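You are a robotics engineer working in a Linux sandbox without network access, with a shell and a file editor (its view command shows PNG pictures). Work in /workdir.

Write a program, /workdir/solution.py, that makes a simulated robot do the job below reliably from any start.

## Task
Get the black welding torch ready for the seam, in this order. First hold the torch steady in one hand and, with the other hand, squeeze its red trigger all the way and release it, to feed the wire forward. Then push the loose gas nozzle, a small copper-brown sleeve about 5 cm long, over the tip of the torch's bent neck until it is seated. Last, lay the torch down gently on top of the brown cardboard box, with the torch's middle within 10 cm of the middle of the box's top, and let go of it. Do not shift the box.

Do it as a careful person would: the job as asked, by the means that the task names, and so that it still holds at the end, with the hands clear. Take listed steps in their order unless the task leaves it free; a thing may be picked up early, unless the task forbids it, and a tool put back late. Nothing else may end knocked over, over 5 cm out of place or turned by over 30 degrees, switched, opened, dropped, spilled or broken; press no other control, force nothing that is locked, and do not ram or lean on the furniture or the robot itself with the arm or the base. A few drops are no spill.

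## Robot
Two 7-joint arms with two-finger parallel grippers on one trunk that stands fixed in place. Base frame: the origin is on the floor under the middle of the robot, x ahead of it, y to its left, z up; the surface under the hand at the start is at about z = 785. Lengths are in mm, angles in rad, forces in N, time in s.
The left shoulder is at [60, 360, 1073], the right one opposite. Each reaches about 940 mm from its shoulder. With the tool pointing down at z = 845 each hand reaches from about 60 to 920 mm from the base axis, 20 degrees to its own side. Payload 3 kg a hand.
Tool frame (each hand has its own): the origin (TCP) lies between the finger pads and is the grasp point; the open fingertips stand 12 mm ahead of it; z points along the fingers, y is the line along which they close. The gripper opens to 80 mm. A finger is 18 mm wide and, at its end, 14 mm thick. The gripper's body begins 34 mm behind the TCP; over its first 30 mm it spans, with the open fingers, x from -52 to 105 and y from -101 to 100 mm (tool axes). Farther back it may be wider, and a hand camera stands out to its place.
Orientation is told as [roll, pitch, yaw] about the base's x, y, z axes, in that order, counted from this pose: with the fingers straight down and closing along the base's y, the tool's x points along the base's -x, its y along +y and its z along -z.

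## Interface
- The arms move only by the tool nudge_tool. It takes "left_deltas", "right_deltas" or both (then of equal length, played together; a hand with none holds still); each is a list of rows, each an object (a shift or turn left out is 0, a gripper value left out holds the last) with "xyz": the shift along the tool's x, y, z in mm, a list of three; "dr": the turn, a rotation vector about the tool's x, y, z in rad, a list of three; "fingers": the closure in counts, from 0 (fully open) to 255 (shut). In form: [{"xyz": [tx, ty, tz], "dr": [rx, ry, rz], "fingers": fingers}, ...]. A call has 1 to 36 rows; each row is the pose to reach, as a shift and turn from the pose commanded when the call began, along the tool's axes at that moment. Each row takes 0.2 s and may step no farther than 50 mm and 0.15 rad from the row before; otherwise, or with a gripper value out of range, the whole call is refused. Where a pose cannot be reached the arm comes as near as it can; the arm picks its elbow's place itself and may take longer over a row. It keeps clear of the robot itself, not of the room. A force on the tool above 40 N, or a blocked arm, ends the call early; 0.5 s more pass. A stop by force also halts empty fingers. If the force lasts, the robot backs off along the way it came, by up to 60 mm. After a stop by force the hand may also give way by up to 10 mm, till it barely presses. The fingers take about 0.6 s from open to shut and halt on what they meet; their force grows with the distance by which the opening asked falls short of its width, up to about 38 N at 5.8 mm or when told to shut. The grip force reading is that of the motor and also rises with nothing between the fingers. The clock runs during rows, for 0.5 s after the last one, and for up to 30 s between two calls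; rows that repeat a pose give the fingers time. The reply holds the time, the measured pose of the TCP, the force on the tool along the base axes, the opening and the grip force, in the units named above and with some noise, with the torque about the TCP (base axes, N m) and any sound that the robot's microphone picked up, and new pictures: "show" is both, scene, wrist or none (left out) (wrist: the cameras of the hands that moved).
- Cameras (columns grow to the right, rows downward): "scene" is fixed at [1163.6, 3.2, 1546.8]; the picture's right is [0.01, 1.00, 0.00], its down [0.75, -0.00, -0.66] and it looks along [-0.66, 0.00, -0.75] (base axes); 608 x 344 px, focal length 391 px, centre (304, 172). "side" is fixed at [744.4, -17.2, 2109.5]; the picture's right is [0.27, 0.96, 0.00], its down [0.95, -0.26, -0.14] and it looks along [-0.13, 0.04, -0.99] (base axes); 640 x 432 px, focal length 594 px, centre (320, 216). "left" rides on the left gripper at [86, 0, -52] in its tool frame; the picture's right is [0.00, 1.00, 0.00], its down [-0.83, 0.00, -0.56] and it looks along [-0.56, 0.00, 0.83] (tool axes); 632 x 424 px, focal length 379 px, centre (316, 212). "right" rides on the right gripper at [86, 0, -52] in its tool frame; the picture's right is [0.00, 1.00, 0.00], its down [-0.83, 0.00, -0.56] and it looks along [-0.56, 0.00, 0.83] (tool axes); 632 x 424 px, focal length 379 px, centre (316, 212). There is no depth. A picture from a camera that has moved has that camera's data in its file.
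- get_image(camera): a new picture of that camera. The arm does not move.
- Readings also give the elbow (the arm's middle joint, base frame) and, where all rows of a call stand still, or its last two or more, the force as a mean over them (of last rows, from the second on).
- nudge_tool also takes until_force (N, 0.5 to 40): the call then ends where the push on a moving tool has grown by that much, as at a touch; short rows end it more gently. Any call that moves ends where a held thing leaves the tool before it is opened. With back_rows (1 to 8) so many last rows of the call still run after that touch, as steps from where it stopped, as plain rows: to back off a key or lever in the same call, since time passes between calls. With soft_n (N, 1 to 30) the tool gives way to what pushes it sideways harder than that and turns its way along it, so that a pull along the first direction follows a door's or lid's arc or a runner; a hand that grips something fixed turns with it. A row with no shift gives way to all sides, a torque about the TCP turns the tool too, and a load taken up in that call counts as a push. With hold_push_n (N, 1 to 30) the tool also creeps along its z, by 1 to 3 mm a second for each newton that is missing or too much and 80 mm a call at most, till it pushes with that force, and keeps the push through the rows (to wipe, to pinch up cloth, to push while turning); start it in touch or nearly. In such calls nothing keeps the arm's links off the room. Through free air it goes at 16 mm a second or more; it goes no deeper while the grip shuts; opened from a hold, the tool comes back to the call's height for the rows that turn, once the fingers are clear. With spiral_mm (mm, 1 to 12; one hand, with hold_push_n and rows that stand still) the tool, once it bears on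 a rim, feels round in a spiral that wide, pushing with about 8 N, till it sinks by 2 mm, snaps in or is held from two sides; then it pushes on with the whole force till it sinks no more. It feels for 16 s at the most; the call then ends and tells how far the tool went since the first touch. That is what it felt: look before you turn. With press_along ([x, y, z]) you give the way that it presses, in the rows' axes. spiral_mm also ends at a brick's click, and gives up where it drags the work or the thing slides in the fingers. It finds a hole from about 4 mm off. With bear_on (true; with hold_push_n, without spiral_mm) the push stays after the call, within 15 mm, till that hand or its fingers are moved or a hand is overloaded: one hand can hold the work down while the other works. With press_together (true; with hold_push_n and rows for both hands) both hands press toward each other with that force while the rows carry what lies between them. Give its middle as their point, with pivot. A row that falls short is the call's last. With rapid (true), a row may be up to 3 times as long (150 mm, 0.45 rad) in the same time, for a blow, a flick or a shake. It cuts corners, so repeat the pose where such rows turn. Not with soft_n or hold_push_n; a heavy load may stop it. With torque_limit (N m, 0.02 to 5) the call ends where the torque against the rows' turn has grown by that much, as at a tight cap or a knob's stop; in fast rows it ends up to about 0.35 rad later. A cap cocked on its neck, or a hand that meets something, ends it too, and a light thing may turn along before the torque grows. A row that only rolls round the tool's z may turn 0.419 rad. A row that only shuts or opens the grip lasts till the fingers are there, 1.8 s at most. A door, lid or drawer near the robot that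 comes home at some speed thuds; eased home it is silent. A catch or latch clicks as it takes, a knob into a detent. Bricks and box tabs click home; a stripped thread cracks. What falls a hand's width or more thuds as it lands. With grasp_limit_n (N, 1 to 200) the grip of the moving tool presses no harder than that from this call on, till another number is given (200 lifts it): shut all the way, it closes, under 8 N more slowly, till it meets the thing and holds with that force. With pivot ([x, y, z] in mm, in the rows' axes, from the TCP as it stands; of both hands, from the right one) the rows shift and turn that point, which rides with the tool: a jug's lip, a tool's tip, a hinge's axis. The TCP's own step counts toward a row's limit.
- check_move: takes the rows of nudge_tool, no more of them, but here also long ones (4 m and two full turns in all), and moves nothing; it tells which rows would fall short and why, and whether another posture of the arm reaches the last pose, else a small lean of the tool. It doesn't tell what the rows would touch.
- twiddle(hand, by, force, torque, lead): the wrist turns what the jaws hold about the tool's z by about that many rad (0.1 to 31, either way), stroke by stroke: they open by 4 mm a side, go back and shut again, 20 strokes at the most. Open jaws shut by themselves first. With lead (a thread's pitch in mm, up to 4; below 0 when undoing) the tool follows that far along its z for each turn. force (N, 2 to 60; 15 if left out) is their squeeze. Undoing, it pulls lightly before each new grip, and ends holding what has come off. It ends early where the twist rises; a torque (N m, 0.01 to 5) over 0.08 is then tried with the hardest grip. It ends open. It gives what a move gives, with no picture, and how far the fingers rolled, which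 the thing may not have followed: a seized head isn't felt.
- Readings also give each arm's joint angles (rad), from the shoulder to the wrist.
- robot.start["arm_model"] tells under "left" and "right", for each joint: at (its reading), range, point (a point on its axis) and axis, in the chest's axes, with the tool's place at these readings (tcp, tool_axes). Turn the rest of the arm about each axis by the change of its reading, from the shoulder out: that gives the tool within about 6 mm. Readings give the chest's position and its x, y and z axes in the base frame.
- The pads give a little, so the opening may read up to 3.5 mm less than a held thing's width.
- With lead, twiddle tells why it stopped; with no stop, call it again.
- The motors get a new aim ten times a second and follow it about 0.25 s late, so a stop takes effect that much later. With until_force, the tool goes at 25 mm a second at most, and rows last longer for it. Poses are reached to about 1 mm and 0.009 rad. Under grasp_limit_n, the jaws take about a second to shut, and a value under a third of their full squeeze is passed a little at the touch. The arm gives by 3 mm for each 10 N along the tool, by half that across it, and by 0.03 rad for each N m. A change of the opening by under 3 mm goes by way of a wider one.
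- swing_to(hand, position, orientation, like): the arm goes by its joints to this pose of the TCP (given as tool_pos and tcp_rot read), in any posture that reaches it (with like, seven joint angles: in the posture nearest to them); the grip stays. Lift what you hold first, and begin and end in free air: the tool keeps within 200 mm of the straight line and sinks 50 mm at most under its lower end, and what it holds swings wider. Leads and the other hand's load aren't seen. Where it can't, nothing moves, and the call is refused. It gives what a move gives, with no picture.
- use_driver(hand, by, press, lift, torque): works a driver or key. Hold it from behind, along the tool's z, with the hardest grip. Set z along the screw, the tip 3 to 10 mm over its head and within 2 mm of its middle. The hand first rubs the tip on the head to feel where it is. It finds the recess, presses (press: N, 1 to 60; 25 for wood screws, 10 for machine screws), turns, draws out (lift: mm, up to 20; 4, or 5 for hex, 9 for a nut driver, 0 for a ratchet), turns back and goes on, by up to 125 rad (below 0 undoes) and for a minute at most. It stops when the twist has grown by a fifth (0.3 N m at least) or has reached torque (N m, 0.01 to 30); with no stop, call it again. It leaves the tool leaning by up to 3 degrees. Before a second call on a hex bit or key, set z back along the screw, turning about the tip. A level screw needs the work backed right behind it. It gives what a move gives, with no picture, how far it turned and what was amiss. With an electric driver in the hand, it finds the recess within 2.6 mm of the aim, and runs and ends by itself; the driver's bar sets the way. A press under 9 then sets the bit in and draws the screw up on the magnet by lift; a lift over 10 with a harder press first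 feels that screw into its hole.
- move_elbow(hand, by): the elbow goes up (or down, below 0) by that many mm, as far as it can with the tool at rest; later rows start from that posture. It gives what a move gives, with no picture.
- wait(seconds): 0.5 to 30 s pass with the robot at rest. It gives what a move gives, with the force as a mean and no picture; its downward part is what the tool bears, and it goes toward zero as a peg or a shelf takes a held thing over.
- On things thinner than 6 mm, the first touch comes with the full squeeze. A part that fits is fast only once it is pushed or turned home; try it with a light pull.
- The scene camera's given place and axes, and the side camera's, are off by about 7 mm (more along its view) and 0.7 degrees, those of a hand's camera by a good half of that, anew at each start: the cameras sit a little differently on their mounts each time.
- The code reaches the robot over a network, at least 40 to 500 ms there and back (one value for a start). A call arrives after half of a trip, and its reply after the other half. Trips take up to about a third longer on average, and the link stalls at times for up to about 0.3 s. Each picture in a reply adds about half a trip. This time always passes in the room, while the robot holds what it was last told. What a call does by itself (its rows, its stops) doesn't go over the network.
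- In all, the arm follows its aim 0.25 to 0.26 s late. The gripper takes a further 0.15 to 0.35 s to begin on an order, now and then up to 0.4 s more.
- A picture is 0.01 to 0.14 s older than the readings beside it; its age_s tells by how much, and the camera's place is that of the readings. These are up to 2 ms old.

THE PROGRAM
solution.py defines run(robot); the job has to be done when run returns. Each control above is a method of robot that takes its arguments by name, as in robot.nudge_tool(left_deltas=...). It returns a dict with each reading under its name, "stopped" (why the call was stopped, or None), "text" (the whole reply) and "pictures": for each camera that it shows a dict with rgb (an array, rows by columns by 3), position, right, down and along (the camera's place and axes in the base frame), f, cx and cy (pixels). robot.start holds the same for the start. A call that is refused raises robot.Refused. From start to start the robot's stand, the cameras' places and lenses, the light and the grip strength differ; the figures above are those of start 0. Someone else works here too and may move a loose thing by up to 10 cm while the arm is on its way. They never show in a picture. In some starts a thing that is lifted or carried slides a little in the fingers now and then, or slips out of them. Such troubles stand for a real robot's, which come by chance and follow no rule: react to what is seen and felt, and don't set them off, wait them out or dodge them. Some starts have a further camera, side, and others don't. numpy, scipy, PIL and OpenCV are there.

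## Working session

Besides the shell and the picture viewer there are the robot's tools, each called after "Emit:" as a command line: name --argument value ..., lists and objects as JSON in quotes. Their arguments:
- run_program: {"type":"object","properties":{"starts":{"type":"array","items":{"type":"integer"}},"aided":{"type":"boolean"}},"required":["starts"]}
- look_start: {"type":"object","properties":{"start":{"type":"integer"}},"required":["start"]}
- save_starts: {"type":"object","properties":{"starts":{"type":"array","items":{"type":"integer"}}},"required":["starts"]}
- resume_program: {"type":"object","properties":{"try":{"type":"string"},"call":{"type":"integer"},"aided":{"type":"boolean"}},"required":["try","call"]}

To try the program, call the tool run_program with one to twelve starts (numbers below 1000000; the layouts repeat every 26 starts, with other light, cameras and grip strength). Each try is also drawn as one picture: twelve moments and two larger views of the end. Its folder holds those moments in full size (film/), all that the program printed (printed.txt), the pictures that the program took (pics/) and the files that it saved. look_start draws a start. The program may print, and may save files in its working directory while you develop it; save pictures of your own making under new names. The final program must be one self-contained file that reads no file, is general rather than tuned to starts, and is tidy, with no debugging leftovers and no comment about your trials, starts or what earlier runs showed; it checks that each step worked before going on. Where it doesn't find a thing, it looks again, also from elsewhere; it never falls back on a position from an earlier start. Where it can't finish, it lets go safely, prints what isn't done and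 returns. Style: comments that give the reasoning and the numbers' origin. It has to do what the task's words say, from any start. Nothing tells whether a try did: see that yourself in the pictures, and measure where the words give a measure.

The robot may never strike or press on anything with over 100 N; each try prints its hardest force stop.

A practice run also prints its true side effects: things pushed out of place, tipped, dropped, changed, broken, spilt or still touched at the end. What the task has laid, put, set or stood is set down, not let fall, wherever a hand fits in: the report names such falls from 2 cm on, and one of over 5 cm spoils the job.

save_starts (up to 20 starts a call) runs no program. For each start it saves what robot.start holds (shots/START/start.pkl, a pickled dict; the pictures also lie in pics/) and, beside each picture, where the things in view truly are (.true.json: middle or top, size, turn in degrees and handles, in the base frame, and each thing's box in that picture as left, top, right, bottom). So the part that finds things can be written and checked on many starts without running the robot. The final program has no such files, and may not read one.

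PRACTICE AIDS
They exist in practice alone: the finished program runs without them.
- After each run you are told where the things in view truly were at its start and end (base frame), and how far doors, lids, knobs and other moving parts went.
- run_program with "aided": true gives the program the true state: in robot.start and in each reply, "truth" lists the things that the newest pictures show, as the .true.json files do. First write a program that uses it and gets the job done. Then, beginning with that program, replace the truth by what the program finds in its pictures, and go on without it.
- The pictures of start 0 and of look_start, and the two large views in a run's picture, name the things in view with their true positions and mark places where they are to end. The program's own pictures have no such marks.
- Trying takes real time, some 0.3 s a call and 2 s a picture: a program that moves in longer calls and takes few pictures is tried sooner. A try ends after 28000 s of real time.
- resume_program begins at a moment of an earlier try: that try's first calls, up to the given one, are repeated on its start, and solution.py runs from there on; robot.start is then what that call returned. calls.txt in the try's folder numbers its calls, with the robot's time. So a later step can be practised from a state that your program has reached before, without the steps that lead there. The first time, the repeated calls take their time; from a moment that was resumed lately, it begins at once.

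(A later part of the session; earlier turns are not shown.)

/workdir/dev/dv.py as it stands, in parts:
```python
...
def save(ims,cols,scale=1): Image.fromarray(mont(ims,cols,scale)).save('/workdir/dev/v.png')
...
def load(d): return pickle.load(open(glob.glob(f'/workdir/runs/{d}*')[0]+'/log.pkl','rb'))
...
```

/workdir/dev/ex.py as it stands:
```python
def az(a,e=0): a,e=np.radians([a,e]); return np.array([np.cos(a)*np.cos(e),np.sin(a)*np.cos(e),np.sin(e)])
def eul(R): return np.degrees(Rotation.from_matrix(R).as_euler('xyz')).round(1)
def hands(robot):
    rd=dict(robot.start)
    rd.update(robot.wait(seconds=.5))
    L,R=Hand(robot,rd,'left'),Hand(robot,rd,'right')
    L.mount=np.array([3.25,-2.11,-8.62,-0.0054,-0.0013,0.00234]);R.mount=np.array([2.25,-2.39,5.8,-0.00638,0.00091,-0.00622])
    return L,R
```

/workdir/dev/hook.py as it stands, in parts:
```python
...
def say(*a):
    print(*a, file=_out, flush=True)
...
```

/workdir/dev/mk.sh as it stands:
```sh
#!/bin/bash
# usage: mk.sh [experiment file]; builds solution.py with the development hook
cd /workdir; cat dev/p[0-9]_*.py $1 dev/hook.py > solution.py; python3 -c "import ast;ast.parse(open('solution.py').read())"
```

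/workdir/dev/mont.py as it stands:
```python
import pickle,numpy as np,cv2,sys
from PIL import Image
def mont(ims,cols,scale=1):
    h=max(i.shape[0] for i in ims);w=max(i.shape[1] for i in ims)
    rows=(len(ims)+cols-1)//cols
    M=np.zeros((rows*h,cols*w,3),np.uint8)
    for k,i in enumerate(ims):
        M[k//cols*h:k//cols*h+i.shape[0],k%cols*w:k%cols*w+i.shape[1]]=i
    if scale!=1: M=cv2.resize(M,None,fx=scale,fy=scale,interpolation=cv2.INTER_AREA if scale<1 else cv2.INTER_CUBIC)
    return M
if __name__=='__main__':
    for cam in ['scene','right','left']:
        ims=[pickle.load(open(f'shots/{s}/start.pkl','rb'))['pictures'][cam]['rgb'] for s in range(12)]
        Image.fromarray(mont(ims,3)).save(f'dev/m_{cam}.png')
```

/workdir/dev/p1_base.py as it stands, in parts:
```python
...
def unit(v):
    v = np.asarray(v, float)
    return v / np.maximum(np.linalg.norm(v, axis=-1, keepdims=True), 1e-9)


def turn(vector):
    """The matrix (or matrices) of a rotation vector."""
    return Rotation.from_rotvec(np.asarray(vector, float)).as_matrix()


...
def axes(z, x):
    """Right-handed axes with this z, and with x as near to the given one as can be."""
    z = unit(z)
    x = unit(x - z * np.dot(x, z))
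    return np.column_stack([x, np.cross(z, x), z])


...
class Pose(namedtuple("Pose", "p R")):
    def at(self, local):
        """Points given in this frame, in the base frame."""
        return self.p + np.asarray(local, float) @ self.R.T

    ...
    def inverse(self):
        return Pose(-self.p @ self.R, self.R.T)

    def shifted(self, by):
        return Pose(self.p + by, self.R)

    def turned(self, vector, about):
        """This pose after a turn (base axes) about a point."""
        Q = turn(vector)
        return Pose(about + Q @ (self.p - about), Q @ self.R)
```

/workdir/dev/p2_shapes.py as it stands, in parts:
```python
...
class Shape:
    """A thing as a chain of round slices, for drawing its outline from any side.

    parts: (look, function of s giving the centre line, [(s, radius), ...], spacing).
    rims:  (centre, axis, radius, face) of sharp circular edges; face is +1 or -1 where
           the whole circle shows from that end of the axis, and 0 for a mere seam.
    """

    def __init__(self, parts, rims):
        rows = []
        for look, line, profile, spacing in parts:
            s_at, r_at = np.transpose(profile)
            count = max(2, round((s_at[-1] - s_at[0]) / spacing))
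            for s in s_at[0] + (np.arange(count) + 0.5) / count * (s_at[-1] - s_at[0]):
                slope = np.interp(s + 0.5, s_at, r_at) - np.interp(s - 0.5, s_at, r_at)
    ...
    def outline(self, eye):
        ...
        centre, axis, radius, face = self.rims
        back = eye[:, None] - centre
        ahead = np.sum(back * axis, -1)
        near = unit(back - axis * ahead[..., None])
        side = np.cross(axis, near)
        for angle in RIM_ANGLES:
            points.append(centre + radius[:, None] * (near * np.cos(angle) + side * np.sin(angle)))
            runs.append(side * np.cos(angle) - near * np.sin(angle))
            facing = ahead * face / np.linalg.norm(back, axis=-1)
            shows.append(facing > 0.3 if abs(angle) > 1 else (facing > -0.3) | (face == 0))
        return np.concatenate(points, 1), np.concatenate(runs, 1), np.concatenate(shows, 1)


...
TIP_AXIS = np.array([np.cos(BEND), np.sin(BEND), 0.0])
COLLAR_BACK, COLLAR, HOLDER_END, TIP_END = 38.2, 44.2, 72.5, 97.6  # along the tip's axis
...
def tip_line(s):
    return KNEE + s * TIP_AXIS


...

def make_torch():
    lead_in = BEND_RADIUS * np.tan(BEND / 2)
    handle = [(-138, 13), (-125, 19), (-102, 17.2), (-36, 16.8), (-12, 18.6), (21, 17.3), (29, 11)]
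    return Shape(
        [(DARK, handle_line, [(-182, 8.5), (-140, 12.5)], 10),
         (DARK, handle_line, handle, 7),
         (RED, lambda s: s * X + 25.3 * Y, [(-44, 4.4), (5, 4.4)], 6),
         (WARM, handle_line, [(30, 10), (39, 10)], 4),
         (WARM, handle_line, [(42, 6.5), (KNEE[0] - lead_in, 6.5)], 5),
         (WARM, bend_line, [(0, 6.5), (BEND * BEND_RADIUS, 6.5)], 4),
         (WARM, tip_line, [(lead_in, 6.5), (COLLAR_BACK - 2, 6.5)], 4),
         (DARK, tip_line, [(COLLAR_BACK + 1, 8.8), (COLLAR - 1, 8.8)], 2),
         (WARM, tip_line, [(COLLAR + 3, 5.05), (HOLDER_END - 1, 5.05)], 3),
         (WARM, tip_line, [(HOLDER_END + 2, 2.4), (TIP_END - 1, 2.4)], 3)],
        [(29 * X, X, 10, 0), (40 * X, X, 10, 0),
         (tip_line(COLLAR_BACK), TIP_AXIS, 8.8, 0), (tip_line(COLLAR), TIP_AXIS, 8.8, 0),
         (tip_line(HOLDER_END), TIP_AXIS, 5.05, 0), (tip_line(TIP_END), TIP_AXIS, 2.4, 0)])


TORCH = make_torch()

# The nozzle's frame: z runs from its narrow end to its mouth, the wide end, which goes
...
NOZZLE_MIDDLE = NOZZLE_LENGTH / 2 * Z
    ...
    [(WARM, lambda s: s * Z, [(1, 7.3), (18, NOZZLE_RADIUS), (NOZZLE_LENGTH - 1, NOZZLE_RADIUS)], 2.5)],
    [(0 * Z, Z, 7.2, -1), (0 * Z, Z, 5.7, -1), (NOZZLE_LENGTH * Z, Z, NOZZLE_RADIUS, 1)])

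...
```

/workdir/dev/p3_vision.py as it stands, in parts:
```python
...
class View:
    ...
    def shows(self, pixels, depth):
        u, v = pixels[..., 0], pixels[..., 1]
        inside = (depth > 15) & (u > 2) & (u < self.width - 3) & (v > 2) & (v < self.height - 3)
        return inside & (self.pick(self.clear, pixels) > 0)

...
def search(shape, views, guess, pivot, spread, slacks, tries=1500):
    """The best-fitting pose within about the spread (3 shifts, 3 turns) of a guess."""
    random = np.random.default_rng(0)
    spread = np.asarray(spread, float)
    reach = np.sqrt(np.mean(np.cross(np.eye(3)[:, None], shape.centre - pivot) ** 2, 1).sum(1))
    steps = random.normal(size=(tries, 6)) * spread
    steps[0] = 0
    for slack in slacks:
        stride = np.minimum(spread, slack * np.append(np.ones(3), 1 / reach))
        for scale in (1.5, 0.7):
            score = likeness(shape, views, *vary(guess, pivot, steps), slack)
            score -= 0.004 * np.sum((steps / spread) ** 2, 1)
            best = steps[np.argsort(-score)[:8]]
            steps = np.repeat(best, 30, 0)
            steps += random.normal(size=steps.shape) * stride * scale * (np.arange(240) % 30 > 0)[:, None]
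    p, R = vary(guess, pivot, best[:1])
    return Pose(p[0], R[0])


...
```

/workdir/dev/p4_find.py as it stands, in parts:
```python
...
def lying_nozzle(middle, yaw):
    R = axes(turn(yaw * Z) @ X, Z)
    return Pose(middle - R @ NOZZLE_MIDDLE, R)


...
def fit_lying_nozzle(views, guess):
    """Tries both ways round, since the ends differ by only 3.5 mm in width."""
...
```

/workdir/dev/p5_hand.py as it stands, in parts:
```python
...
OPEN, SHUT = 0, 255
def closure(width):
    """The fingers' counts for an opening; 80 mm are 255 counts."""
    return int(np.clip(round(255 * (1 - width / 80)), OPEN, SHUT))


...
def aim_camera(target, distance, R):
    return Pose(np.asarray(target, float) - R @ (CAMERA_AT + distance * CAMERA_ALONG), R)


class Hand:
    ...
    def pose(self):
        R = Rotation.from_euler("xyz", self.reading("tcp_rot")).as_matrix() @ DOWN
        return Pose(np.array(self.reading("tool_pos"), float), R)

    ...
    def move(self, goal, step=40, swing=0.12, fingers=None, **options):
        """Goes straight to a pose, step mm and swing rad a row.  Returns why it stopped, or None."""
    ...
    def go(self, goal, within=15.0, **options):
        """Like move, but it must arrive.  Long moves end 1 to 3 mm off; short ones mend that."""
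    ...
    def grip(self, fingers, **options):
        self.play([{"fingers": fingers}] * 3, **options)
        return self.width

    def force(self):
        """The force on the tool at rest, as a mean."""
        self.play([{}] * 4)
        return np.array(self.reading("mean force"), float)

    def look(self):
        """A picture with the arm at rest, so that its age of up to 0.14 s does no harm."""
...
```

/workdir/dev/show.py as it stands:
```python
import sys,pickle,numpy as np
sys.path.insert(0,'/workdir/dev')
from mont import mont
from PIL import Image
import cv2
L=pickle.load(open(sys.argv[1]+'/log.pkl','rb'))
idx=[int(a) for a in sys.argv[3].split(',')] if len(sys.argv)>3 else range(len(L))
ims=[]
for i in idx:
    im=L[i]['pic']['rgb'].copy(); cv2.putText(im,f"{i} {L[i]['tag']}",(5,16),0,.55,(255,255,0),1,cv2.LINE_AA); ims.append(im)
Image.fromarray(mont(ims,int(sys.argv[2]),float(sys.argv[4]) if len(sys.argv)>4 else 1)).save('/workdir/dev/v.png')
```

View /workdir/dev/v.png

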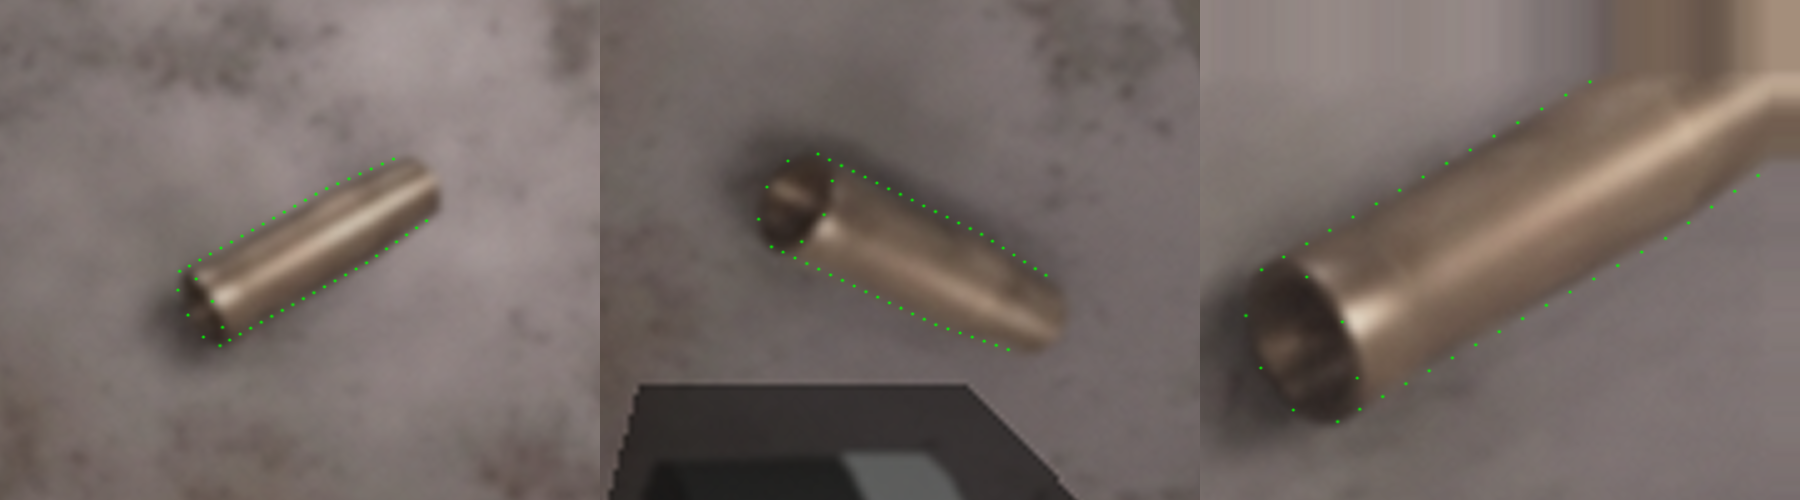

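```bash
cd /workdir; python3 - <<'E'
s=open('dev/p2_shapes.py').read()
s=s.replace("""    rims:  (centre, axis, radius, face) of sharp circular edges; face is +1 or -1 where
           the whole circle shows from that end of the axis, and 0 for a mere seam.""","""    rims:  (centre, axis, radius, face) of sharp circular edges; face is +1 or -1 where
           the whole circle shows from that end of the axis, +2 or -2 where it shows
           from there only, as a hole's does, and 0 for a mere seam.""")
s=s.replace("""            facing = ahead * face / np.linalg.norm(back, axis=-1)
            shows.append(facing > 0.3 if abs(angle) > 1 else (facing > -0.3) | (face == 0))""","""            facing = ahead * np.sign(face) > 0.3 * np.linalg.norm(back, axis=-1)
            shows.append(facing | (abs(face) < 2) & (abs(angle) < 1))""")
s=s.replace("(0 * Z, Z, 5.7, -1)","(0 * Z, Z, 5.6, -2)")
s=s.replace('''TORCH = make_torch()
''','''TORCH, TIP = make_torch(), make_torch(first_part=5, first_rim=2)
''').replace("def make_torch():","def make_torch(first_part=0, first_rim=0):")
s=s.replace("(TIP_END - 1, 2.4)], 3)],","(TIP_END - 1, 2.4)], 3)][first_part:],").replace("TIP_AXIS, 2.4, 0)])","TIP_AXIS, 2.4, 0)][first_rim:])")
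open('dev/p2_shapes.py','w').write(s)
s=open('dev/p3_vision.py').read()
s=s.replace("np.append(np.ones(3), 1 / reach)","np.append(np.ones(3), 1 / (reach + 1))")
open('dev/p3_vision.py','w').write(s)
E
tail -1 runs/011_start0/calls.txt
cat dev/ex.py - > dev/e8.py <<'E'
def run(robot):
    L,R=hands(robot)
    T=Pose(np.array([558.88,-3.37,803.33]),np.array([[0.21507,-0.97014,-0.11213],[0.97619,0.21021,0.05359],[-0.02842,-0.12099,0.99225]]))
    N=lying_nozzle(np.array([490,364.2,794]),np.radians(-60))
    m=N.R[:,2];t=np.radians(33)
    G=Pose(N.at(24*Z)*[1,1,0]+801.5*Z,axes(-Z*np.cos(t)+m*np.sin(t),m))
    L.go(G.shifted(70*Z-60*m),fingers=closure(45),within=1);v=L.look()
    N,q=fit_lying_nozzle([v],N);say(N.at(NOZZLE_MIDDLE),N.R[:,2],q)
    m=N.R[:,2];G=Pose(N.at(24*Z)*[1,1,0]+801.5*Z,axes(-Z*np.cos(t)+m*np.sin(t),m))
    # right takes the neck
    u=T.R[:,0];g=Pose(T.at(70*X),axes(-T.R[:,2],-u))
    R.go(g.shifted(100*Z),fingers=closure(45),within=1);R.look()
    R.go(g,step=8,until_force=5,within=1)
    R.grip(SHUT);R.look()
    inr=R.pose.inverse()*T
    h=unit(u*[1,1,0]);side=unit(np.cross(h,Z));rear=T.at(-125*X)
    T2=Pose(rear+125*h,np.column_stack([h,-side,Z])).turned(np.radians(5)*side,rear)
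    R.go(T2*inr.inverse(),step=6,swing=.04);R.force();R.look()
    T2=R.pose*inr;tip=T2.at(tip_line(80));d=T2.R@TIP_AXIS;say('tip',tip,d)
    L.go(G.shifted(20*Z),step=15,within=1)
    L.go(G,step=5,until_force=5,within=.8)
    L.grip(SHUT);L.look();say('nozzle in hand',(L.pose.inverse()*N).p.tolist(),(L.pose.inverse()*N).R.tolist())
    L.go(G.shifted(30*Z),step=6);L.look()
    say(T2.p.tolist(),T2.R.tolist())
    for roll in (-.6,.6,0):
        Rr=turn(roll*d)@axes(-d*np.sin(t)-Z*np.cos(t),-d)
        L.go(Pose(tip+d*65+(25 if roll else 8)*Z,Rr),step=12,swing=.08);L.look()
E
dev/mk.sh dev/e8.py
```

```text
98 195.2 s nudge_tool
```

Emit:
resume_program --try "011_start0" --call 98 --aided true

```text
start 0: the program crashed; ended at 214 s after 8 calls; force stops 0; side effects: torch/cap tipped; picture: runs/012_start0/film.png
truly, at the start (base frame, mm): welding torch middle [532.0, -74.0, 804.0], turned -90.0 degrees; torch trigger middle [552.0, -84.0, 803.0], turned to -0.0 degrees (shut 0.0, open 8.0); wire carton middle [790.0, -10.0, 820.0], turned -90.0 degrees; gas nozzle middle [600.0, 220.0, 811.0], turned -90.0 degrees; butt joint plate middle [764.0, 240.0, 787.0], turned -90.0 degrees; butt joint plate middle [816.0, 240.0, 787.0], turned -90.0 degrees; angle bracket middle [787.0, -200.0, 804.0], turned -90.0 degrees; fillet base plate middle [770.0, -200.0, 787.0], turned -90.0 degrees; box section offcut middle [830.0, 442.0, 812.0], turned 0.0 degrees
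truly, at the end (base frame, mm): welding torch middle [528.0, 10.0, 799.0], turned -142.0 degrees; torch trigger middle [533.0, -12.0, 800.0], turned to -0.0 degrees (shut 0.0, open 8.0); wire carton middle [790.0, -10.0, 820.0], turned -90.0 degrees; gas nozzle middle [489.0, 349.0, 794.0], turned -144.0 degrees; butt joint plate middle [764.0, 240.0, 787.0], turned -90.0 degrees; butt joint plate middle [816.0, 240.0, 787.0], turned -90.0 degrees; fillet base plate middle [770.0, -200.0, 787.0], turned -90.0 degrees; angle bracket middle [787.0, -200.0, 804.0], turned -90.0 degrees; box section offcut middle [830.0, 442.0, 812.0], turned 0.0 degrees; near frame rail middle [945.0, -158.0, 869.0], turned -90.0 degrees
truly, parts that move: torch trigger turns from 0 (shut) to 8 (open) degrees: -0 at the start, -0 to -0 on the way, -0 at the end
Traceback (most recent call last):
  File "solution.py", line 768, in run
    try: _run0(robot)
         ~~~~~^^^^^^^
  File "solution.py", line 721, in run
    R.go(g,step=8,until_force=5,within=1)
    ~~~~^^^^^^^^^^^^^^^^^^^^^^^^^^^^^^^^^
  File "solution.py", line 676, in go
    raise Trouble(f"the {self.name} hand was {stopped}")
<run_path>.Trouble: the right hand was stopped in row 16 (right hand): the force on the tool changed by as much as was asked; the commanded pose now lies on the row's line, as far along as the tool got
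```

```bash
cd /workdir; cat runs/012_start0/trace.txt | cut -c1-260 ; python3 dev/show.py runs/012_start0 3
```

```text
  1  199.4 l                              n10 [458.3 420.5 874. ] [-0.    0.57  2.09] F [0.4, -0.1, 0.2] T [0.01, 0.0, 0.02] w 44.5   
  2  200.6 l                              n2  [459.1 417.9 871.3] [-0.    0.57  2.09] F [-0.1, -0.1, -0.1] T [0.0, 0.02, 0.02] w 44.5   
  3  201.8 l                              n2  [459.2 417.9 871.4] [-0.    0.57  2.09] F [-0.9, 0.8, -0.8] T [0.01, 0.02, 0.01] w 44.5   
        truth {'name': 'torch trigger', 'centre': [533.0, -12.0, 800.0], 'axis': [-0.12, 0.06, 0.99], 'pivot': [542.0, 8.0, 800.0], 'now': -0.0}
        truth {'name': 'gas nozzle', 'centre': [489.0, 349.0, 794.0], 'yaw': -144.0, 'tilt': 91}
[488.69 349.01 793.85] [ 0.62 -0.79 -0.01] 0.6521739130434783
  4  206.2 r                              n16 [573.9  65.1 903.2] [-0.13  0.03  1.35] F [0.0, 0.5, 0.4] T [0.04, 0.0, -0.01] w 45.0   
  5  207.5 r                              n2  [573.7  64.8 901.4] [-0.12  0.03  1.35] F [0.2, -0.2, -0.6] T [0.01, 0.0, 0.01] w 45.0   
  6  208.6 r                              n2  [573.6  64.8 901.3] [-0.12  0.03  1.35] F [0.6, -0.5, 0.4] T [0.03, 0.03, 0.01] w 45.0   
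        truth {'name': 'torch trigger', 'centre': [533.0, -12.0, 800.0], 'axis': [-0.12, 0.06, 0.99], 'pivot': [542.0, 8.0, 800.0], 'now': -0.0}
        truth {'name': 'gas nozzle', 'centre': [489.0, 349.0, 794.0], 'yaw': -144.0, 'tilt': 91}
  7  214.1 r                              n16 [574.4  65.1 802. ] [-0.12  0.03  1.35] F [0.1, 0.1, 0.6] T [0.03, 0.02, 0.0] w 44.8 {'until_force': 5} stopped in row 16 (right hand): the force on the tool changed by as much as was asked; the commanded pose now 
```

View /workdir/dev/v.png

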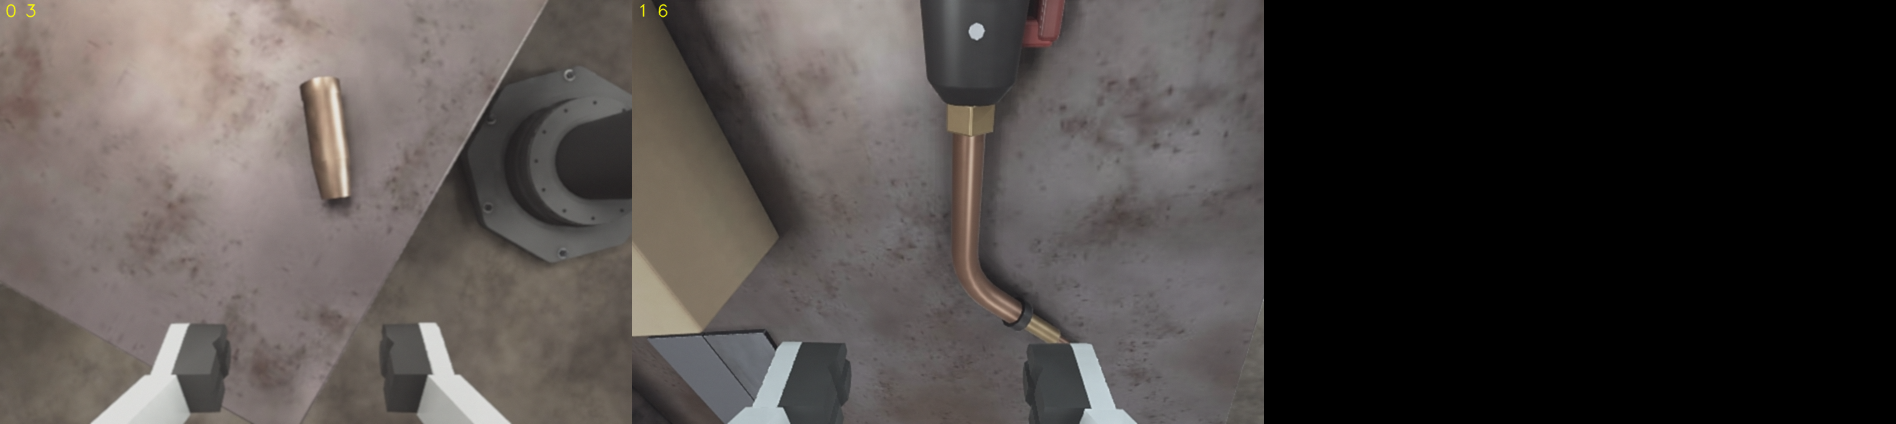

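```bash
cd /workdir; sed -i 's/R.go(g.shifted(100\*Z),fingers=closure(45)/R.go(g.shifted(100*Z),fingers=closure(30)/; s/R.go(g,step=8,until_force=5,within=1)/R.move(g,step=8,until_force=5)/; s/L.go(G,step=5,until_force=5,within=.8)/L.move(G,step=5,until_force=5)/' dev/e8.py; dev/mk.sh dev/e8.py
```

```text
(no output)
```

Emit:
resume_program --try "011_start0" --call 98 --aided true

```text
start 0: the program ran to its end; ended at 267 s after 30 calls; force stops 0; side effects: torch/cap tipped; torch/cap is still touched; torch is still touched; picture: runs/013_start0/film.png
truly, at the start (base frame, mm): welding torch middle [532.0, -74.0, 804.0], turned -90.0 degrees; torch trigger middle [552.0, -84.0, 803.0], turned to -0.0 degrees (shut 0.0, open 8.0); wire carton middle [790.0, -10.0, 820.0], turned -90.0 degrees; gas nozzle middle [600.0, 220.0, 811.0], turned -90.0 degrees; butt joint plate middle [764.0, 240.0, 787.0], turned -90.0 degrees; butt joint plate middle [816.0, 240.0, 787.0], turned -90.0 degrees; angle bracket middle [787.0, -200.0, 804.0], turned -90.0 degrees; fillet base plate middle [770.0, -200.0, 787.0], turned -90.0 degrees; box section offcut middle [830.0, 442.0, 812.0], turned 0.0 degrees
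truly, at the end (base frame, mm): welding torch middle [527.0, 11.0, 818.0], turned -142.0 degrees; torch trigger middle [532.0, -11.0, 817.0], turned to -0.0 degrees (shut 0.0, open 8.0); wire carton middle [790.0, -10.0, 820.0], turned -90.0 degrees; gas nozzle middle [500.0, 232.0, 837.0], turned 31.0 degrees; butt joint plate middle [764.0, 240.0, 787.0], turned -90.0 degrees; butt joint plate middle [816.0, 240.0, 787.0], turned -90.0 degrees; fillet base plate middle [770.0, -200.0, 787.0], turned -90.0 degrees; angle bracket middle [787.0, -200.0, 804.0], turned -90.0 degrees; box section offcut middle [830.0, 442.0, 812.0], turned 0.0 degrees; near frame rail middle [945.0, -158.0, 869.0], turned -90.0 degrees
truly, parts that move: torch trigger turns from 0 (shut) to 8 (open) degrees: -0 at the start, -0 to -0 on the way, -0 at the end
```

```bash
cd /workdir; tail -n +7 runs/013_start0/trace.txt | cut -c1-330 | sed "s/'name': //;s/'centre'/c/" ; python3 dev/show.py runs/013_start0 3
```

```text
        truth {'gas nozzle', c: [489.0, 349.0, 794.0], 'yaw': -144.0, 'tilt': 91}
[490.3  350.08 793.7 ] [-0.58  0.82 -0.  ] 0.5652173913043478
  6  208.5 r                              n16 [573.9  64.5 901.5] [-0.12  0.03  1.36] F [-0.5, -0.2, -0.3] T [0.02, 0.0, 0.04] w 30.5   
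  7  209.6 r                              n2  [573.9  64.1 902. ] [-0.12  0.03  1.36] F [0.8, 0.2, -0.4] T [-0.04, 0.01, 0.02] w 30.5   
        truth {'torch trigger', c: [533.0, -12.0, 800.0], 'axis': [-0.12, 0.06, 0.99], 'pivot': [542.0, 8.0, 800.0], 'now': -0.0}
        truth {'gas nozzle', c: [489.0, 349.0, 794.0], 'yaw': -144.0, 'tilt': 91}
  8  215.0 r                              n16 [572.8  65.8 801.7] [-0.12  0.03  1.36] F [0.8, 0.3, 0.6] T [0.0, 0.0, -0.01] w 30.5 {'until_force': 5}  
  9  216.8 r grip                         n3  [572.9  65.8 801.8] [-0.12  0.03  1.36] F [1.2, 0.1, 0.3] T [-0.01, -0.02, 0.09] w 13.4   
 10  217.9 r                              n2  [572.9  65.8 801.8] [-0.12  0.03  1.36] F [0.6, 0.1, 0.4] T [-0.01, -0.01, 0.05] w 13.4   
        truth {'torch trigger', c: [532.0, -12.0, 800.0], 'axis': [-0.12, 0.06, 0.99], 'pivot': [540.0, 8.0, 800.0], 'now': -0.0}
        truth {'gas nozzle', c: [489.0, 349.0, 794.0], 'yaw': -144.0, 'tilt': 91}
 11  220.5 r                              n8  [573.5  66.3 825.5] [ 0.   -0.09  1.36] F [0.9, -0.1, -2.1] T [-0.21, -0.07, 0.23] w 13.4   
 12  222.1 r force                        n4  [573.3  66.3 824.6] [ 0.   -0.09  1.36] F [-0.2, 0.4, -3.6] T [-0.23, -0.03, 0.23] w 13.4   
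 13  223.3 r                              n2  [573.3  66.3 824.6] [ 0.   -0.09  1.36] F [-0.2, -0.8, -3.4] T [-0.2, -0.06, 0.24] w 13.4   
        truth {'torch trigger', c: [532.0, -11.0, 817.0], 'axis': [-0.02, -0.08, 1.0], 'pivot': [541.0, 9.0, 818.0], 'now': -0.0}
        truth {'gas nozzle', c: [489.0, 349.0, 794.0], 'yaw': -144.0, 'tilt': 91}
tip [537.32 182.64 833.43] [-0.61  0.79  0.06]
 14  230.0 l                              n29 [491.4 348.3 821.3] [-0.    0.57 -0.96] F [-1.0, 0.3, 0.6] T [0.01, 0.02, -0.02] w 44.6   
 15  231.2 l                              n2  [492.6 348.2 821.2] [-0.    0.58 -0.96] F [-0.2, -0.6, -0.2] T [0.0, 0.01, 0.02] w 44.6   
 16  232.4 l                              n2  [491.4 348.1 821. ] [ 0.    0.58 -0.96] F [1.2, 0.7, 0.2] T [0.01, 0.03, -0.01] w 44.6   
 17  233.6 l                              n2  [491.4 347.4 822.2] [ 0.    0.58 -0.95] F [-1.1, 0.1, 0.3] T [-0.01, 0.02, -0.03] w 44.6   
 18  236.0 l                              n8  [492.3 348.1 801.8] [ 0.    0.57 -0.96] F [0.7, -0.3, 0.5] T [0.03, -0.03, 0.03] w 44.6 {'until_force': 5}  
 19  237.8 l grip                         n3  [492.4 348.2 801.9] [ 0.    0.57 -0.96] F [0.0, -0.4, 0.6] T [-0.02, 0.0, 0.03] w 17.2   
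 20  239.0 l                              n2  [492.4 348.1 801.9] [ 0.    0.57 -0.96] F [1.0, -0.2, 0.6] T [0.01, 0.01, -0.05] w 17.2   
        truth {'torch trigger', c: [532.0, -11.0, 817.0], 'axis': [-0.02, -0.06, 1.0], 'pivot': [541.0, 9.0, 819.0], 'now': -0.0}
        truth {'gas nozzle', c: [491.0, 350.0, 794.0], 'yaw': -149.0, 'tilt': 91}
nozzle in hand [-24.305371794421035, -0.578635210183279, -5.98310177638632] [[0.5437195061389509, -0.00016475545390667206, 0.839266984635793], [0.0004527748854686146, 0.9999998927908416, -9.702168960081672e-05], [-0.8392668786738329, 0.00043275159800067154, 0.5437195224443724]]
 21  241.5 l                              n8  [491.7 348.8 832.6] [-0.    0.57 -0.96] F [-0.1, 0.0, -0.8] T [-0.02, -0.02, 0.02] w 17.2   
 22  242.7 l                              n2  [491.7 348.8 832.6] [-0.    0.57 -0.96] F [0.0, 0.6, -1.3] T [0.05, -0.02, -0.04] w 17.2   
        truth {'torch trigger', c: [532.0, -11.0, 817.0], 'axis': [-0.02, -0.06, 1.0], 'pivot': [541.0, 9.0, 819.0], 'now': -0.0}
        truth {'gas nozzle', c: [490.0, 351.0, 824.0], 'yaw': -149.0, 'tilt': 91}
[559.2815564456845, -2.563268288271942, 817.9124203950939] [[0.2142901168697162, -0.976677388293922, -0.013482192393163145], [0.9729849584432685, 0.21464781959998006, -0.08505460740066732], [0.08596356120540254, 0.00510260093856274, 0.9962876250100633]]
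 23  249.6 l                              n30 [496.3 265.3 852.9] [-0.66  0.69  2.7 ] F [-0.1, -0.9, 0.2] T [0.01, 0.0, 0.0] w 17.2   
 24  253.6 l                              n14 [497.3 234.3 863.1] [-0.67  0.44  1.86] F [0.1, 0.2, -0.3] T [0.0, -0.01, -0.03] w 17.2   
 25  254.8 l                              n2  [497.4 234.  863. ] [-0.67  0.44  1.86] F [0.3, 0.2, 0.2] T [0.01, 0.01, -0.04] w 17.2   
        truth {'torch trigger', c: [532.0, -11.0, 817.0], 'axis': [-0.05, -0.05, 1.0], 'pivot': [541.0, 9.0, 818.0], 'now': -0.0}
        truth {'gas nozzle', c: [503.0, 235.0, 856.0], 'yaw': -138.0, 'tilt': 92}
 26  261.0 l                              n18 [496.9 233.3 861.5] [0.67 0.45 2.6 ] F [-0.2, -0.3, -0.5] T [0.0, -0.04, -0.01] w 17.2   
 27  262.2 l                              n2  [497.  233.3 861.4] [0.68 0.44 2.6 ] F [-0.1, 0.5, -1.7] T [-0.02, 0.01, 0.01] w 17.2   
        truth {'torch trigger', c: [532.0, -11.0, 817.0], 'axis': [-0.05, -0.04, 1.0], 'pivot': [541.0, 9.0, 819.0], 'now': -0.0}
        truth {'gas nozzle', c: [495.0, 228.0, 855.0], 'yaw': 37.0, 'tilt': 92}
 28  265.4 l                              n11 [498.2 234.2 845.5] [-0.01  0.56  2.22] F [-0.2, -1.0, -0.6] T [-0.04, -0.08, 0.02] w 17.2   
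 29  266.7 l                              n2  [498.3 234.4 845.4] [-0.01  0.56  2.22] F [-0.6, 0.2, -0.6] T [0.01, 0.0, 0.01] w 17.2   
        truth {'torch trigger', c: [532.0, -11.0, 817.0], 'axis': [-0.05, -0.04, 1.0], 'pivot': [541.0, 9.0, 819.0], 'now': -0.0}
        truth {'gas nozzle', c: [500.0, 232.0, 837.0], 'yaw': 31.0, 'tilt': 92}
```

View /workdir/dev/v.png

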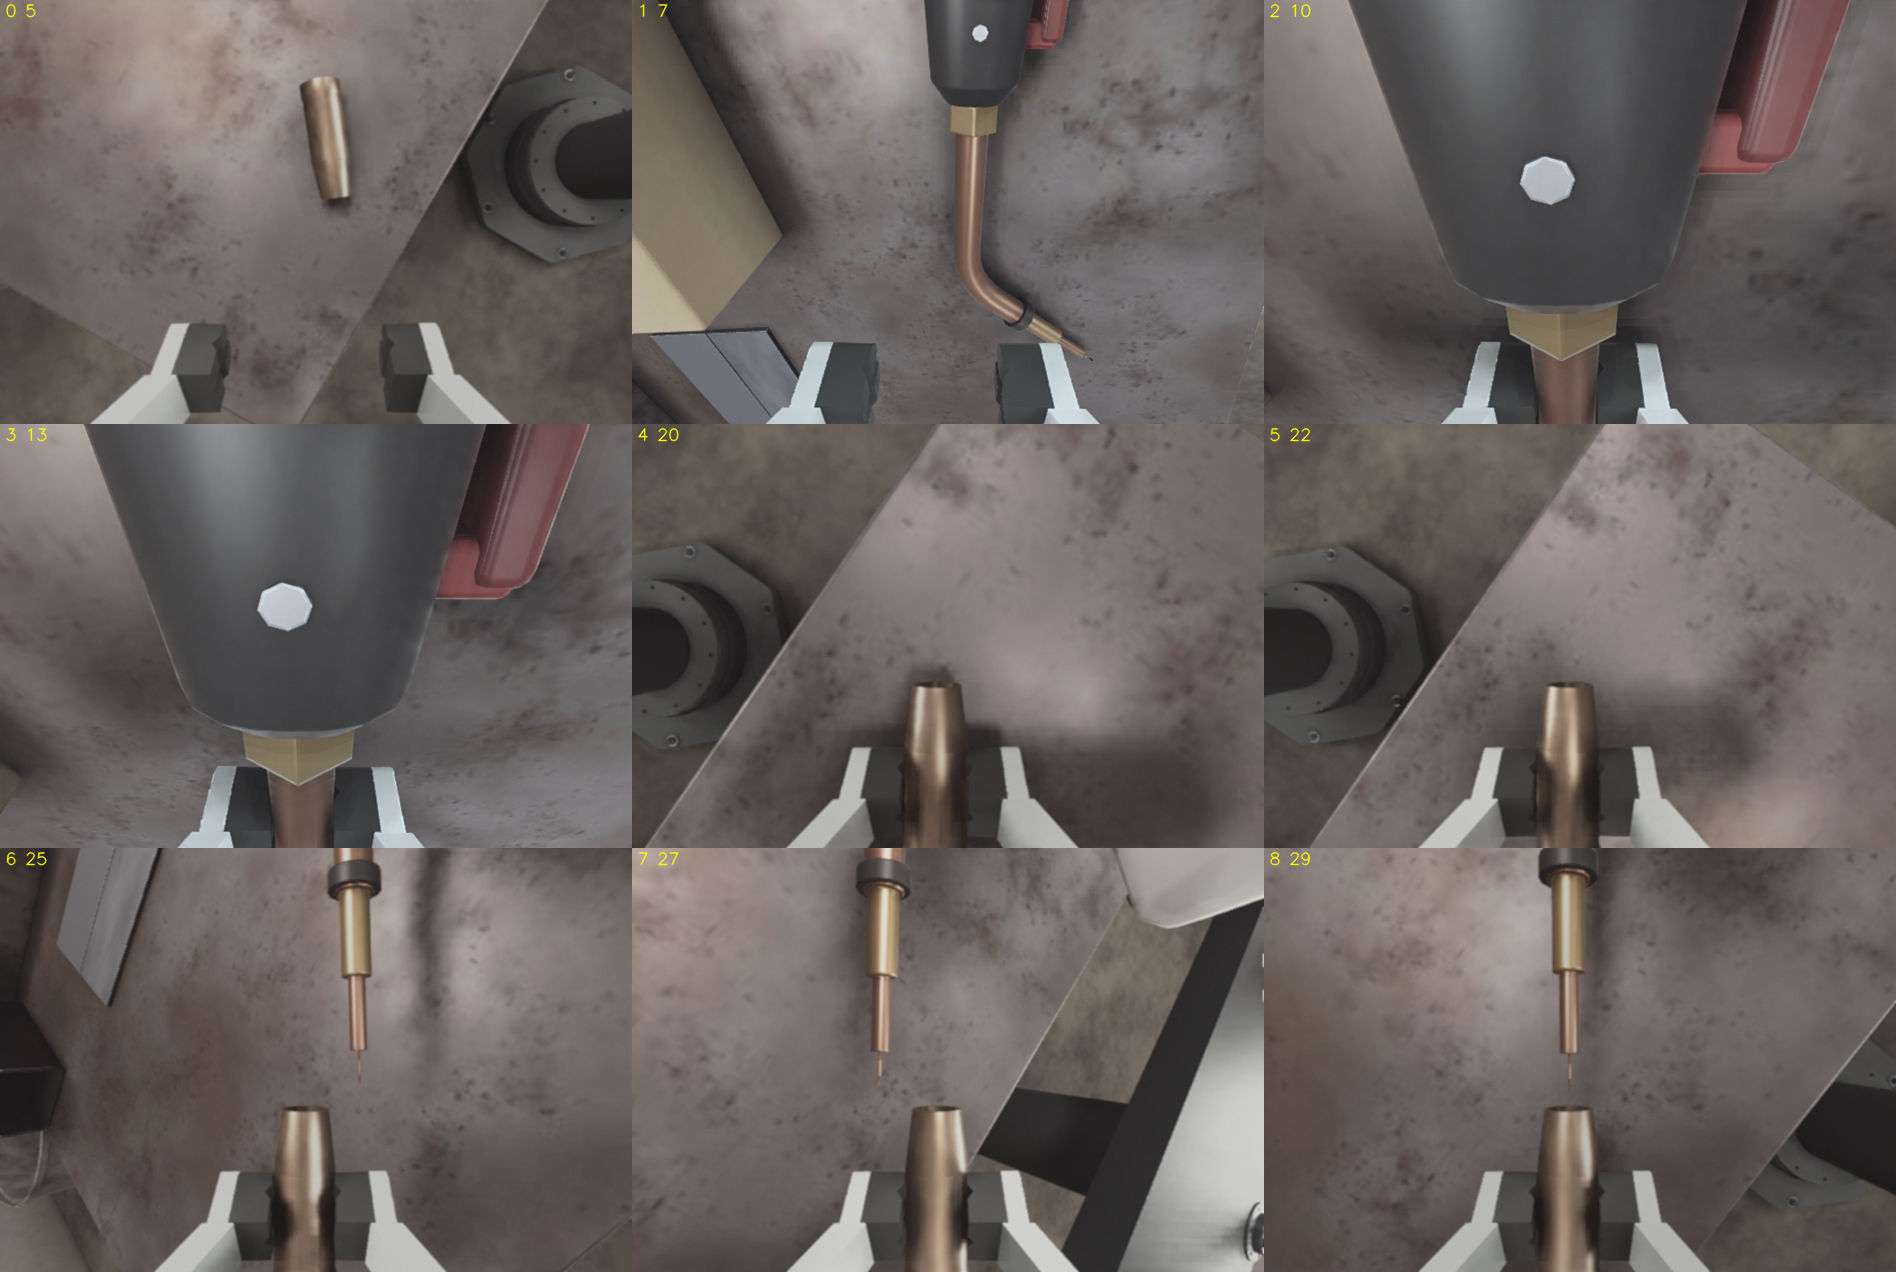

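```bash
cd /workdir; sed -n '44,52p' runs/007_start0/calls.txt; cat dev/ex.py - > dev/e9.py <<'E'
def run(robot):
    L,R=hands(robot)
    tip=np.array([505,220,850.])
    L.go(aim_camera(tip,260,axes(az(-20,-10),Z)).shifted(0*Z));L.look()
    robot.wait(seconds=20);L.look()
    g=R.pose
    for z in (880,865,855,845,835,825,815,808):
        R.move(Pose(np.array([550,-60,z*1.]),g.R),step=4,until_force=8);R.force();L.look()
    R.go(g,step=10);L.look()
E
dev/mk.sh dev/e9.py; python3 - <<'E'
exec(open('/workdir/dev/dv.py').read())
def az(a,e=0): a,e=np.radians([a,e]); return np.array([np.cos(a)*np.cos(e),np.sin(a)*np.cos(e),np.sin(e)])
print(aim_camera(np.array([505,220,850.]),260,axes(az(-20,-10),Z)))
print(aim_camera(np.array([505,220,830.]),260,axes(az(-130,0),Z)))
E
sed -i 's/tip=np.array(\[505,220,850.\])/tip=np.array([505,220,830.]);L.go(Pose(np.array([600,330,1000.]),axes(az(-100,-20),Z)))/; s/axes(az(-20,-10),Z)/axes(az(-115,0),Z)/' dev/e9.py;  dev/mk.sh dev/e9.py
```

```text
44 67.3 s nudge_tool
45 67.6 s get_image
46 70.2 s nudge_tool
47 70.5 s get_image
48 72.8 s nudge_tool
49 73.1 s get_image
50 73.6 s get_image
51 78.6 s nudge_tool
52 78.9 s get_image
Pose(p=array([363.741, 271.414, 937.412]), R=array([[ 0.163, -0.342,  0.925],
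       [-0.059, -0.94 , -0.337],
       [ 0.985,  0.   , -0.174]]))
Pose(p=array([609.916, 345.034, 889.98 ]), R=array([[ 0.   , -0.766, -0.643],
       [ 0.   ,  0.643, -0.766],
       [ 1.   ,  0.   ,  0.   ]]))
```

Emit:
resume_program --try "007_start0" --call 50 --aided true

```text
start 0: the program ran to its end; ended at 150 s after 32 calls; force stops 0; side effects: torch is still touched; picture: runs/014_start0/film.png
truly, at the start (base frame, mm): welding torch middle [532.0, -74.0, 804.0], turned -90.0 degrees; torch trigger middle [552.0, -84.0, 803.0], turned to -0.0 degrees (shut 0.0, open 8.0); wire carton middle [790.0, -10.0, 820.0], turned -90.0 degrees; gas nozzle middle [600.0, 220.0, 811.0], turned -90.0 degrees; butt joint plate middle [764.0, 240.0, 787.0], turned -90.0 degrees; butt joint plate middle [816.0, 240.0, 787.0], turned -90.0 degrees; angle bracket middle [787.0, -200.0, 804.0], turned -90.0 degrees; fillet base plate middle [770.0, -200.0, 787.0], turned -90.0 degrees; box section offcut middle [830.0, 442.0, 812.0], turned 0.0 degrees
truly, at the end (base frame, mm): welding torch middle [534.0, 9.0, 880.0], turned -144.0 degrees; torch trigger middle [538.0, -12.0, 883.0], turned to -0.0 degrees (shut 0.0, open 8.0); wire carton middle [790.0, -10.0, 820.0], turned -90.0 degrees; gas nozzle middle [600.0, 220.0, 811.0], turned -90.0 degrees; butt joint plate middle [764.0, 240.0, 787.0], turned -90.0 degrees; box section offcut middle [830.0, 442.0, 812.0], turned 0.0 degrees; fillet base plate middle [770.0, -200.0, 787.0], turned -90.0 degrees; angle bracket middle [787.0, -200.0, 804.0], turned -90.0 degrees; butt joint plate middle [816.0, 240.0, 787.0], turned -90.0 degrees; square tube middle [964.0, 411.0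, 865.0], turned 0.0 degrees; square tube middle [967.0, 433.0, 865.0], turned 0.0 degrees; square tube middle [970.0, 454.0, 865.0], turned 0.0 degrees; near frame rail middle [945.0, -158.0, 869.0], turned -90.0 degrees
truly, parts that move: torch trigger turns from 0 (shut) to 8 (open) degrees: -0 at the start, -0 to 8 on the way, -0 at the end
```

```bash
cd /workdir; grep -v truth runs/014_start0/trace.txt | grep " r " | cut -c1-170 ; cat > dev/t.py <<'E'
exec(open('/workdir/dev/dv.py').read())
L=load('014');ims=[]
for l in L:
    im=cv2.resize(l['pic']['rgb'][90:300,170:520],None,fx=1.35,fy=1.35,interpolation=cv2.INTER_CUBIC);cv2.putText(im,l['tag'],(5,16),0,.55,(255,255,0),1);ims.append(im)
save(ims,4)
E
python3 dev/t.py
```

```text
  5  107.4 r                              n9  [550.  -60.3 880.3] [ 0.07 -0.   -1.83] F [0.6, -1.3, -6.7] T [0.06, -0.31, 0.34] w 34.2 {'until_force': 8}  
  6  109.0 r force                        n4  [550.1 -60.3 880.3] [ 0.07 -0.   -1.83] F [0.8, 0.0, -5.5] T [0.06, -0.28, 0.34] w 34.2   
  8  112.5 r                              n7  [549.4 -60.1 864.4] [ 0.07 -0.   -1.83] F [0.5, -1.0, -5.9] T [0.06, -0.24, 0.29] w 34.2 {'until_force': 8}  
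  9  114.1 r force                        n4  [549.4 -60.  864.4] [ 0.07 -0.   -1.83] F [-0.1, -0.7, -5.6] T [0.1, -0.29, 0.33] w 34.2   
 11  117.4 r                              n6  [551.  -59.7 854.6] [ 0.07 -0.   -1.83] F [-0.2, -1.0, -5.6] T [0.08, -0.26, 0.36] w 34.2 {'until_force': 8}  
 12  119.1 r force                        n4  [550.9 -59.7 854.5] [ 0.07 -0.   -1.83] F [-0.2, -2.4, -5.5] T [0.06, -0.33, 0.32] w 34.2   
 14  122.4 r                              n6  [549.2 -59.9 845.7] [ 0.07 -0.   -1.83] F [0.8, -0.8, -5.1] T [0.12, -0.26, 0.41] w 34.2 {'until_force': 8}  
 15  124.0 r force                        n4  [549.3 -59.9 845.7] [ 0.07 -0.   -1.83] F [0.2, -1.3, -6.1] T [0.14, -0.24, 0.38] w 34.2   
 17  127.3 r                              n6  [550.4 -60.5 835.3] [ 0.08 -0.01 -1.83] F [1.3, -0.8, -5.6] T [0.1, -0.26, 0.33] w 34.2 {'until_force': 8}  
 18  128.8 r force                        n4  [550.3 -60.4 835.3] [ 0.08 -0.01 -1.83] F [-0.2, -0.7, -5.7] T [0.11, -0.29, 0.33] w 34.2   
 20  132.2 r                              n6  [550.2 -59.3 825.1] [ 0.07 -0.   -1.83] F [-0.8, -1.8, -5.3] T [0.15, -0.26, 0.41] w 34.2 {'until_force': 8}  
 21  133.8 r force                        n4  [550.3 -59.2 825. ] [ 0.07 -0.   -1.83] F [0.6, -0.8, -5.2] T [0.11, -0.22, 0.34] w 34.2   
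 23  137.2 r                              n6  [549.4 -60.3 815.8] [ 0.06  0.   -1.83] F [0.0, -1.2, -4.9] T [0.1, -0.14, 0.29] w 34.2 {'until_force': 8}  
 24  138.8 r force                        n4  [549.5 -60.2 815.9] [ 0.07  0.   -1.83] F [-0.9, -1.0, -4.5] T [0.07, -0.14, 0.31] w 34.2   
 26  141.9 r                              n5  [549.3 -60.4 808.8] [ 0.07 -0.   -1.83] F [0.7, -1.0, -1.3] T [0.1, -0.11, 0.25] w 34.2 {'until_force': 8}  
 27  143.5 r force                        n4  [549.3 -60.4 808.7] [ 0.07 -0.   -1.83] F [-0.6, -0.2, -1.3] T [0.1, -0.09, 0.27] w 34.2   
 29  148.2 r                              n13 [551.  -60.4 898.3] [ 0.08 -0.   -1.83] F [0.5, -0.4, -6.2] T [-0.02, -0.28, 0.34] w 34.4   
```

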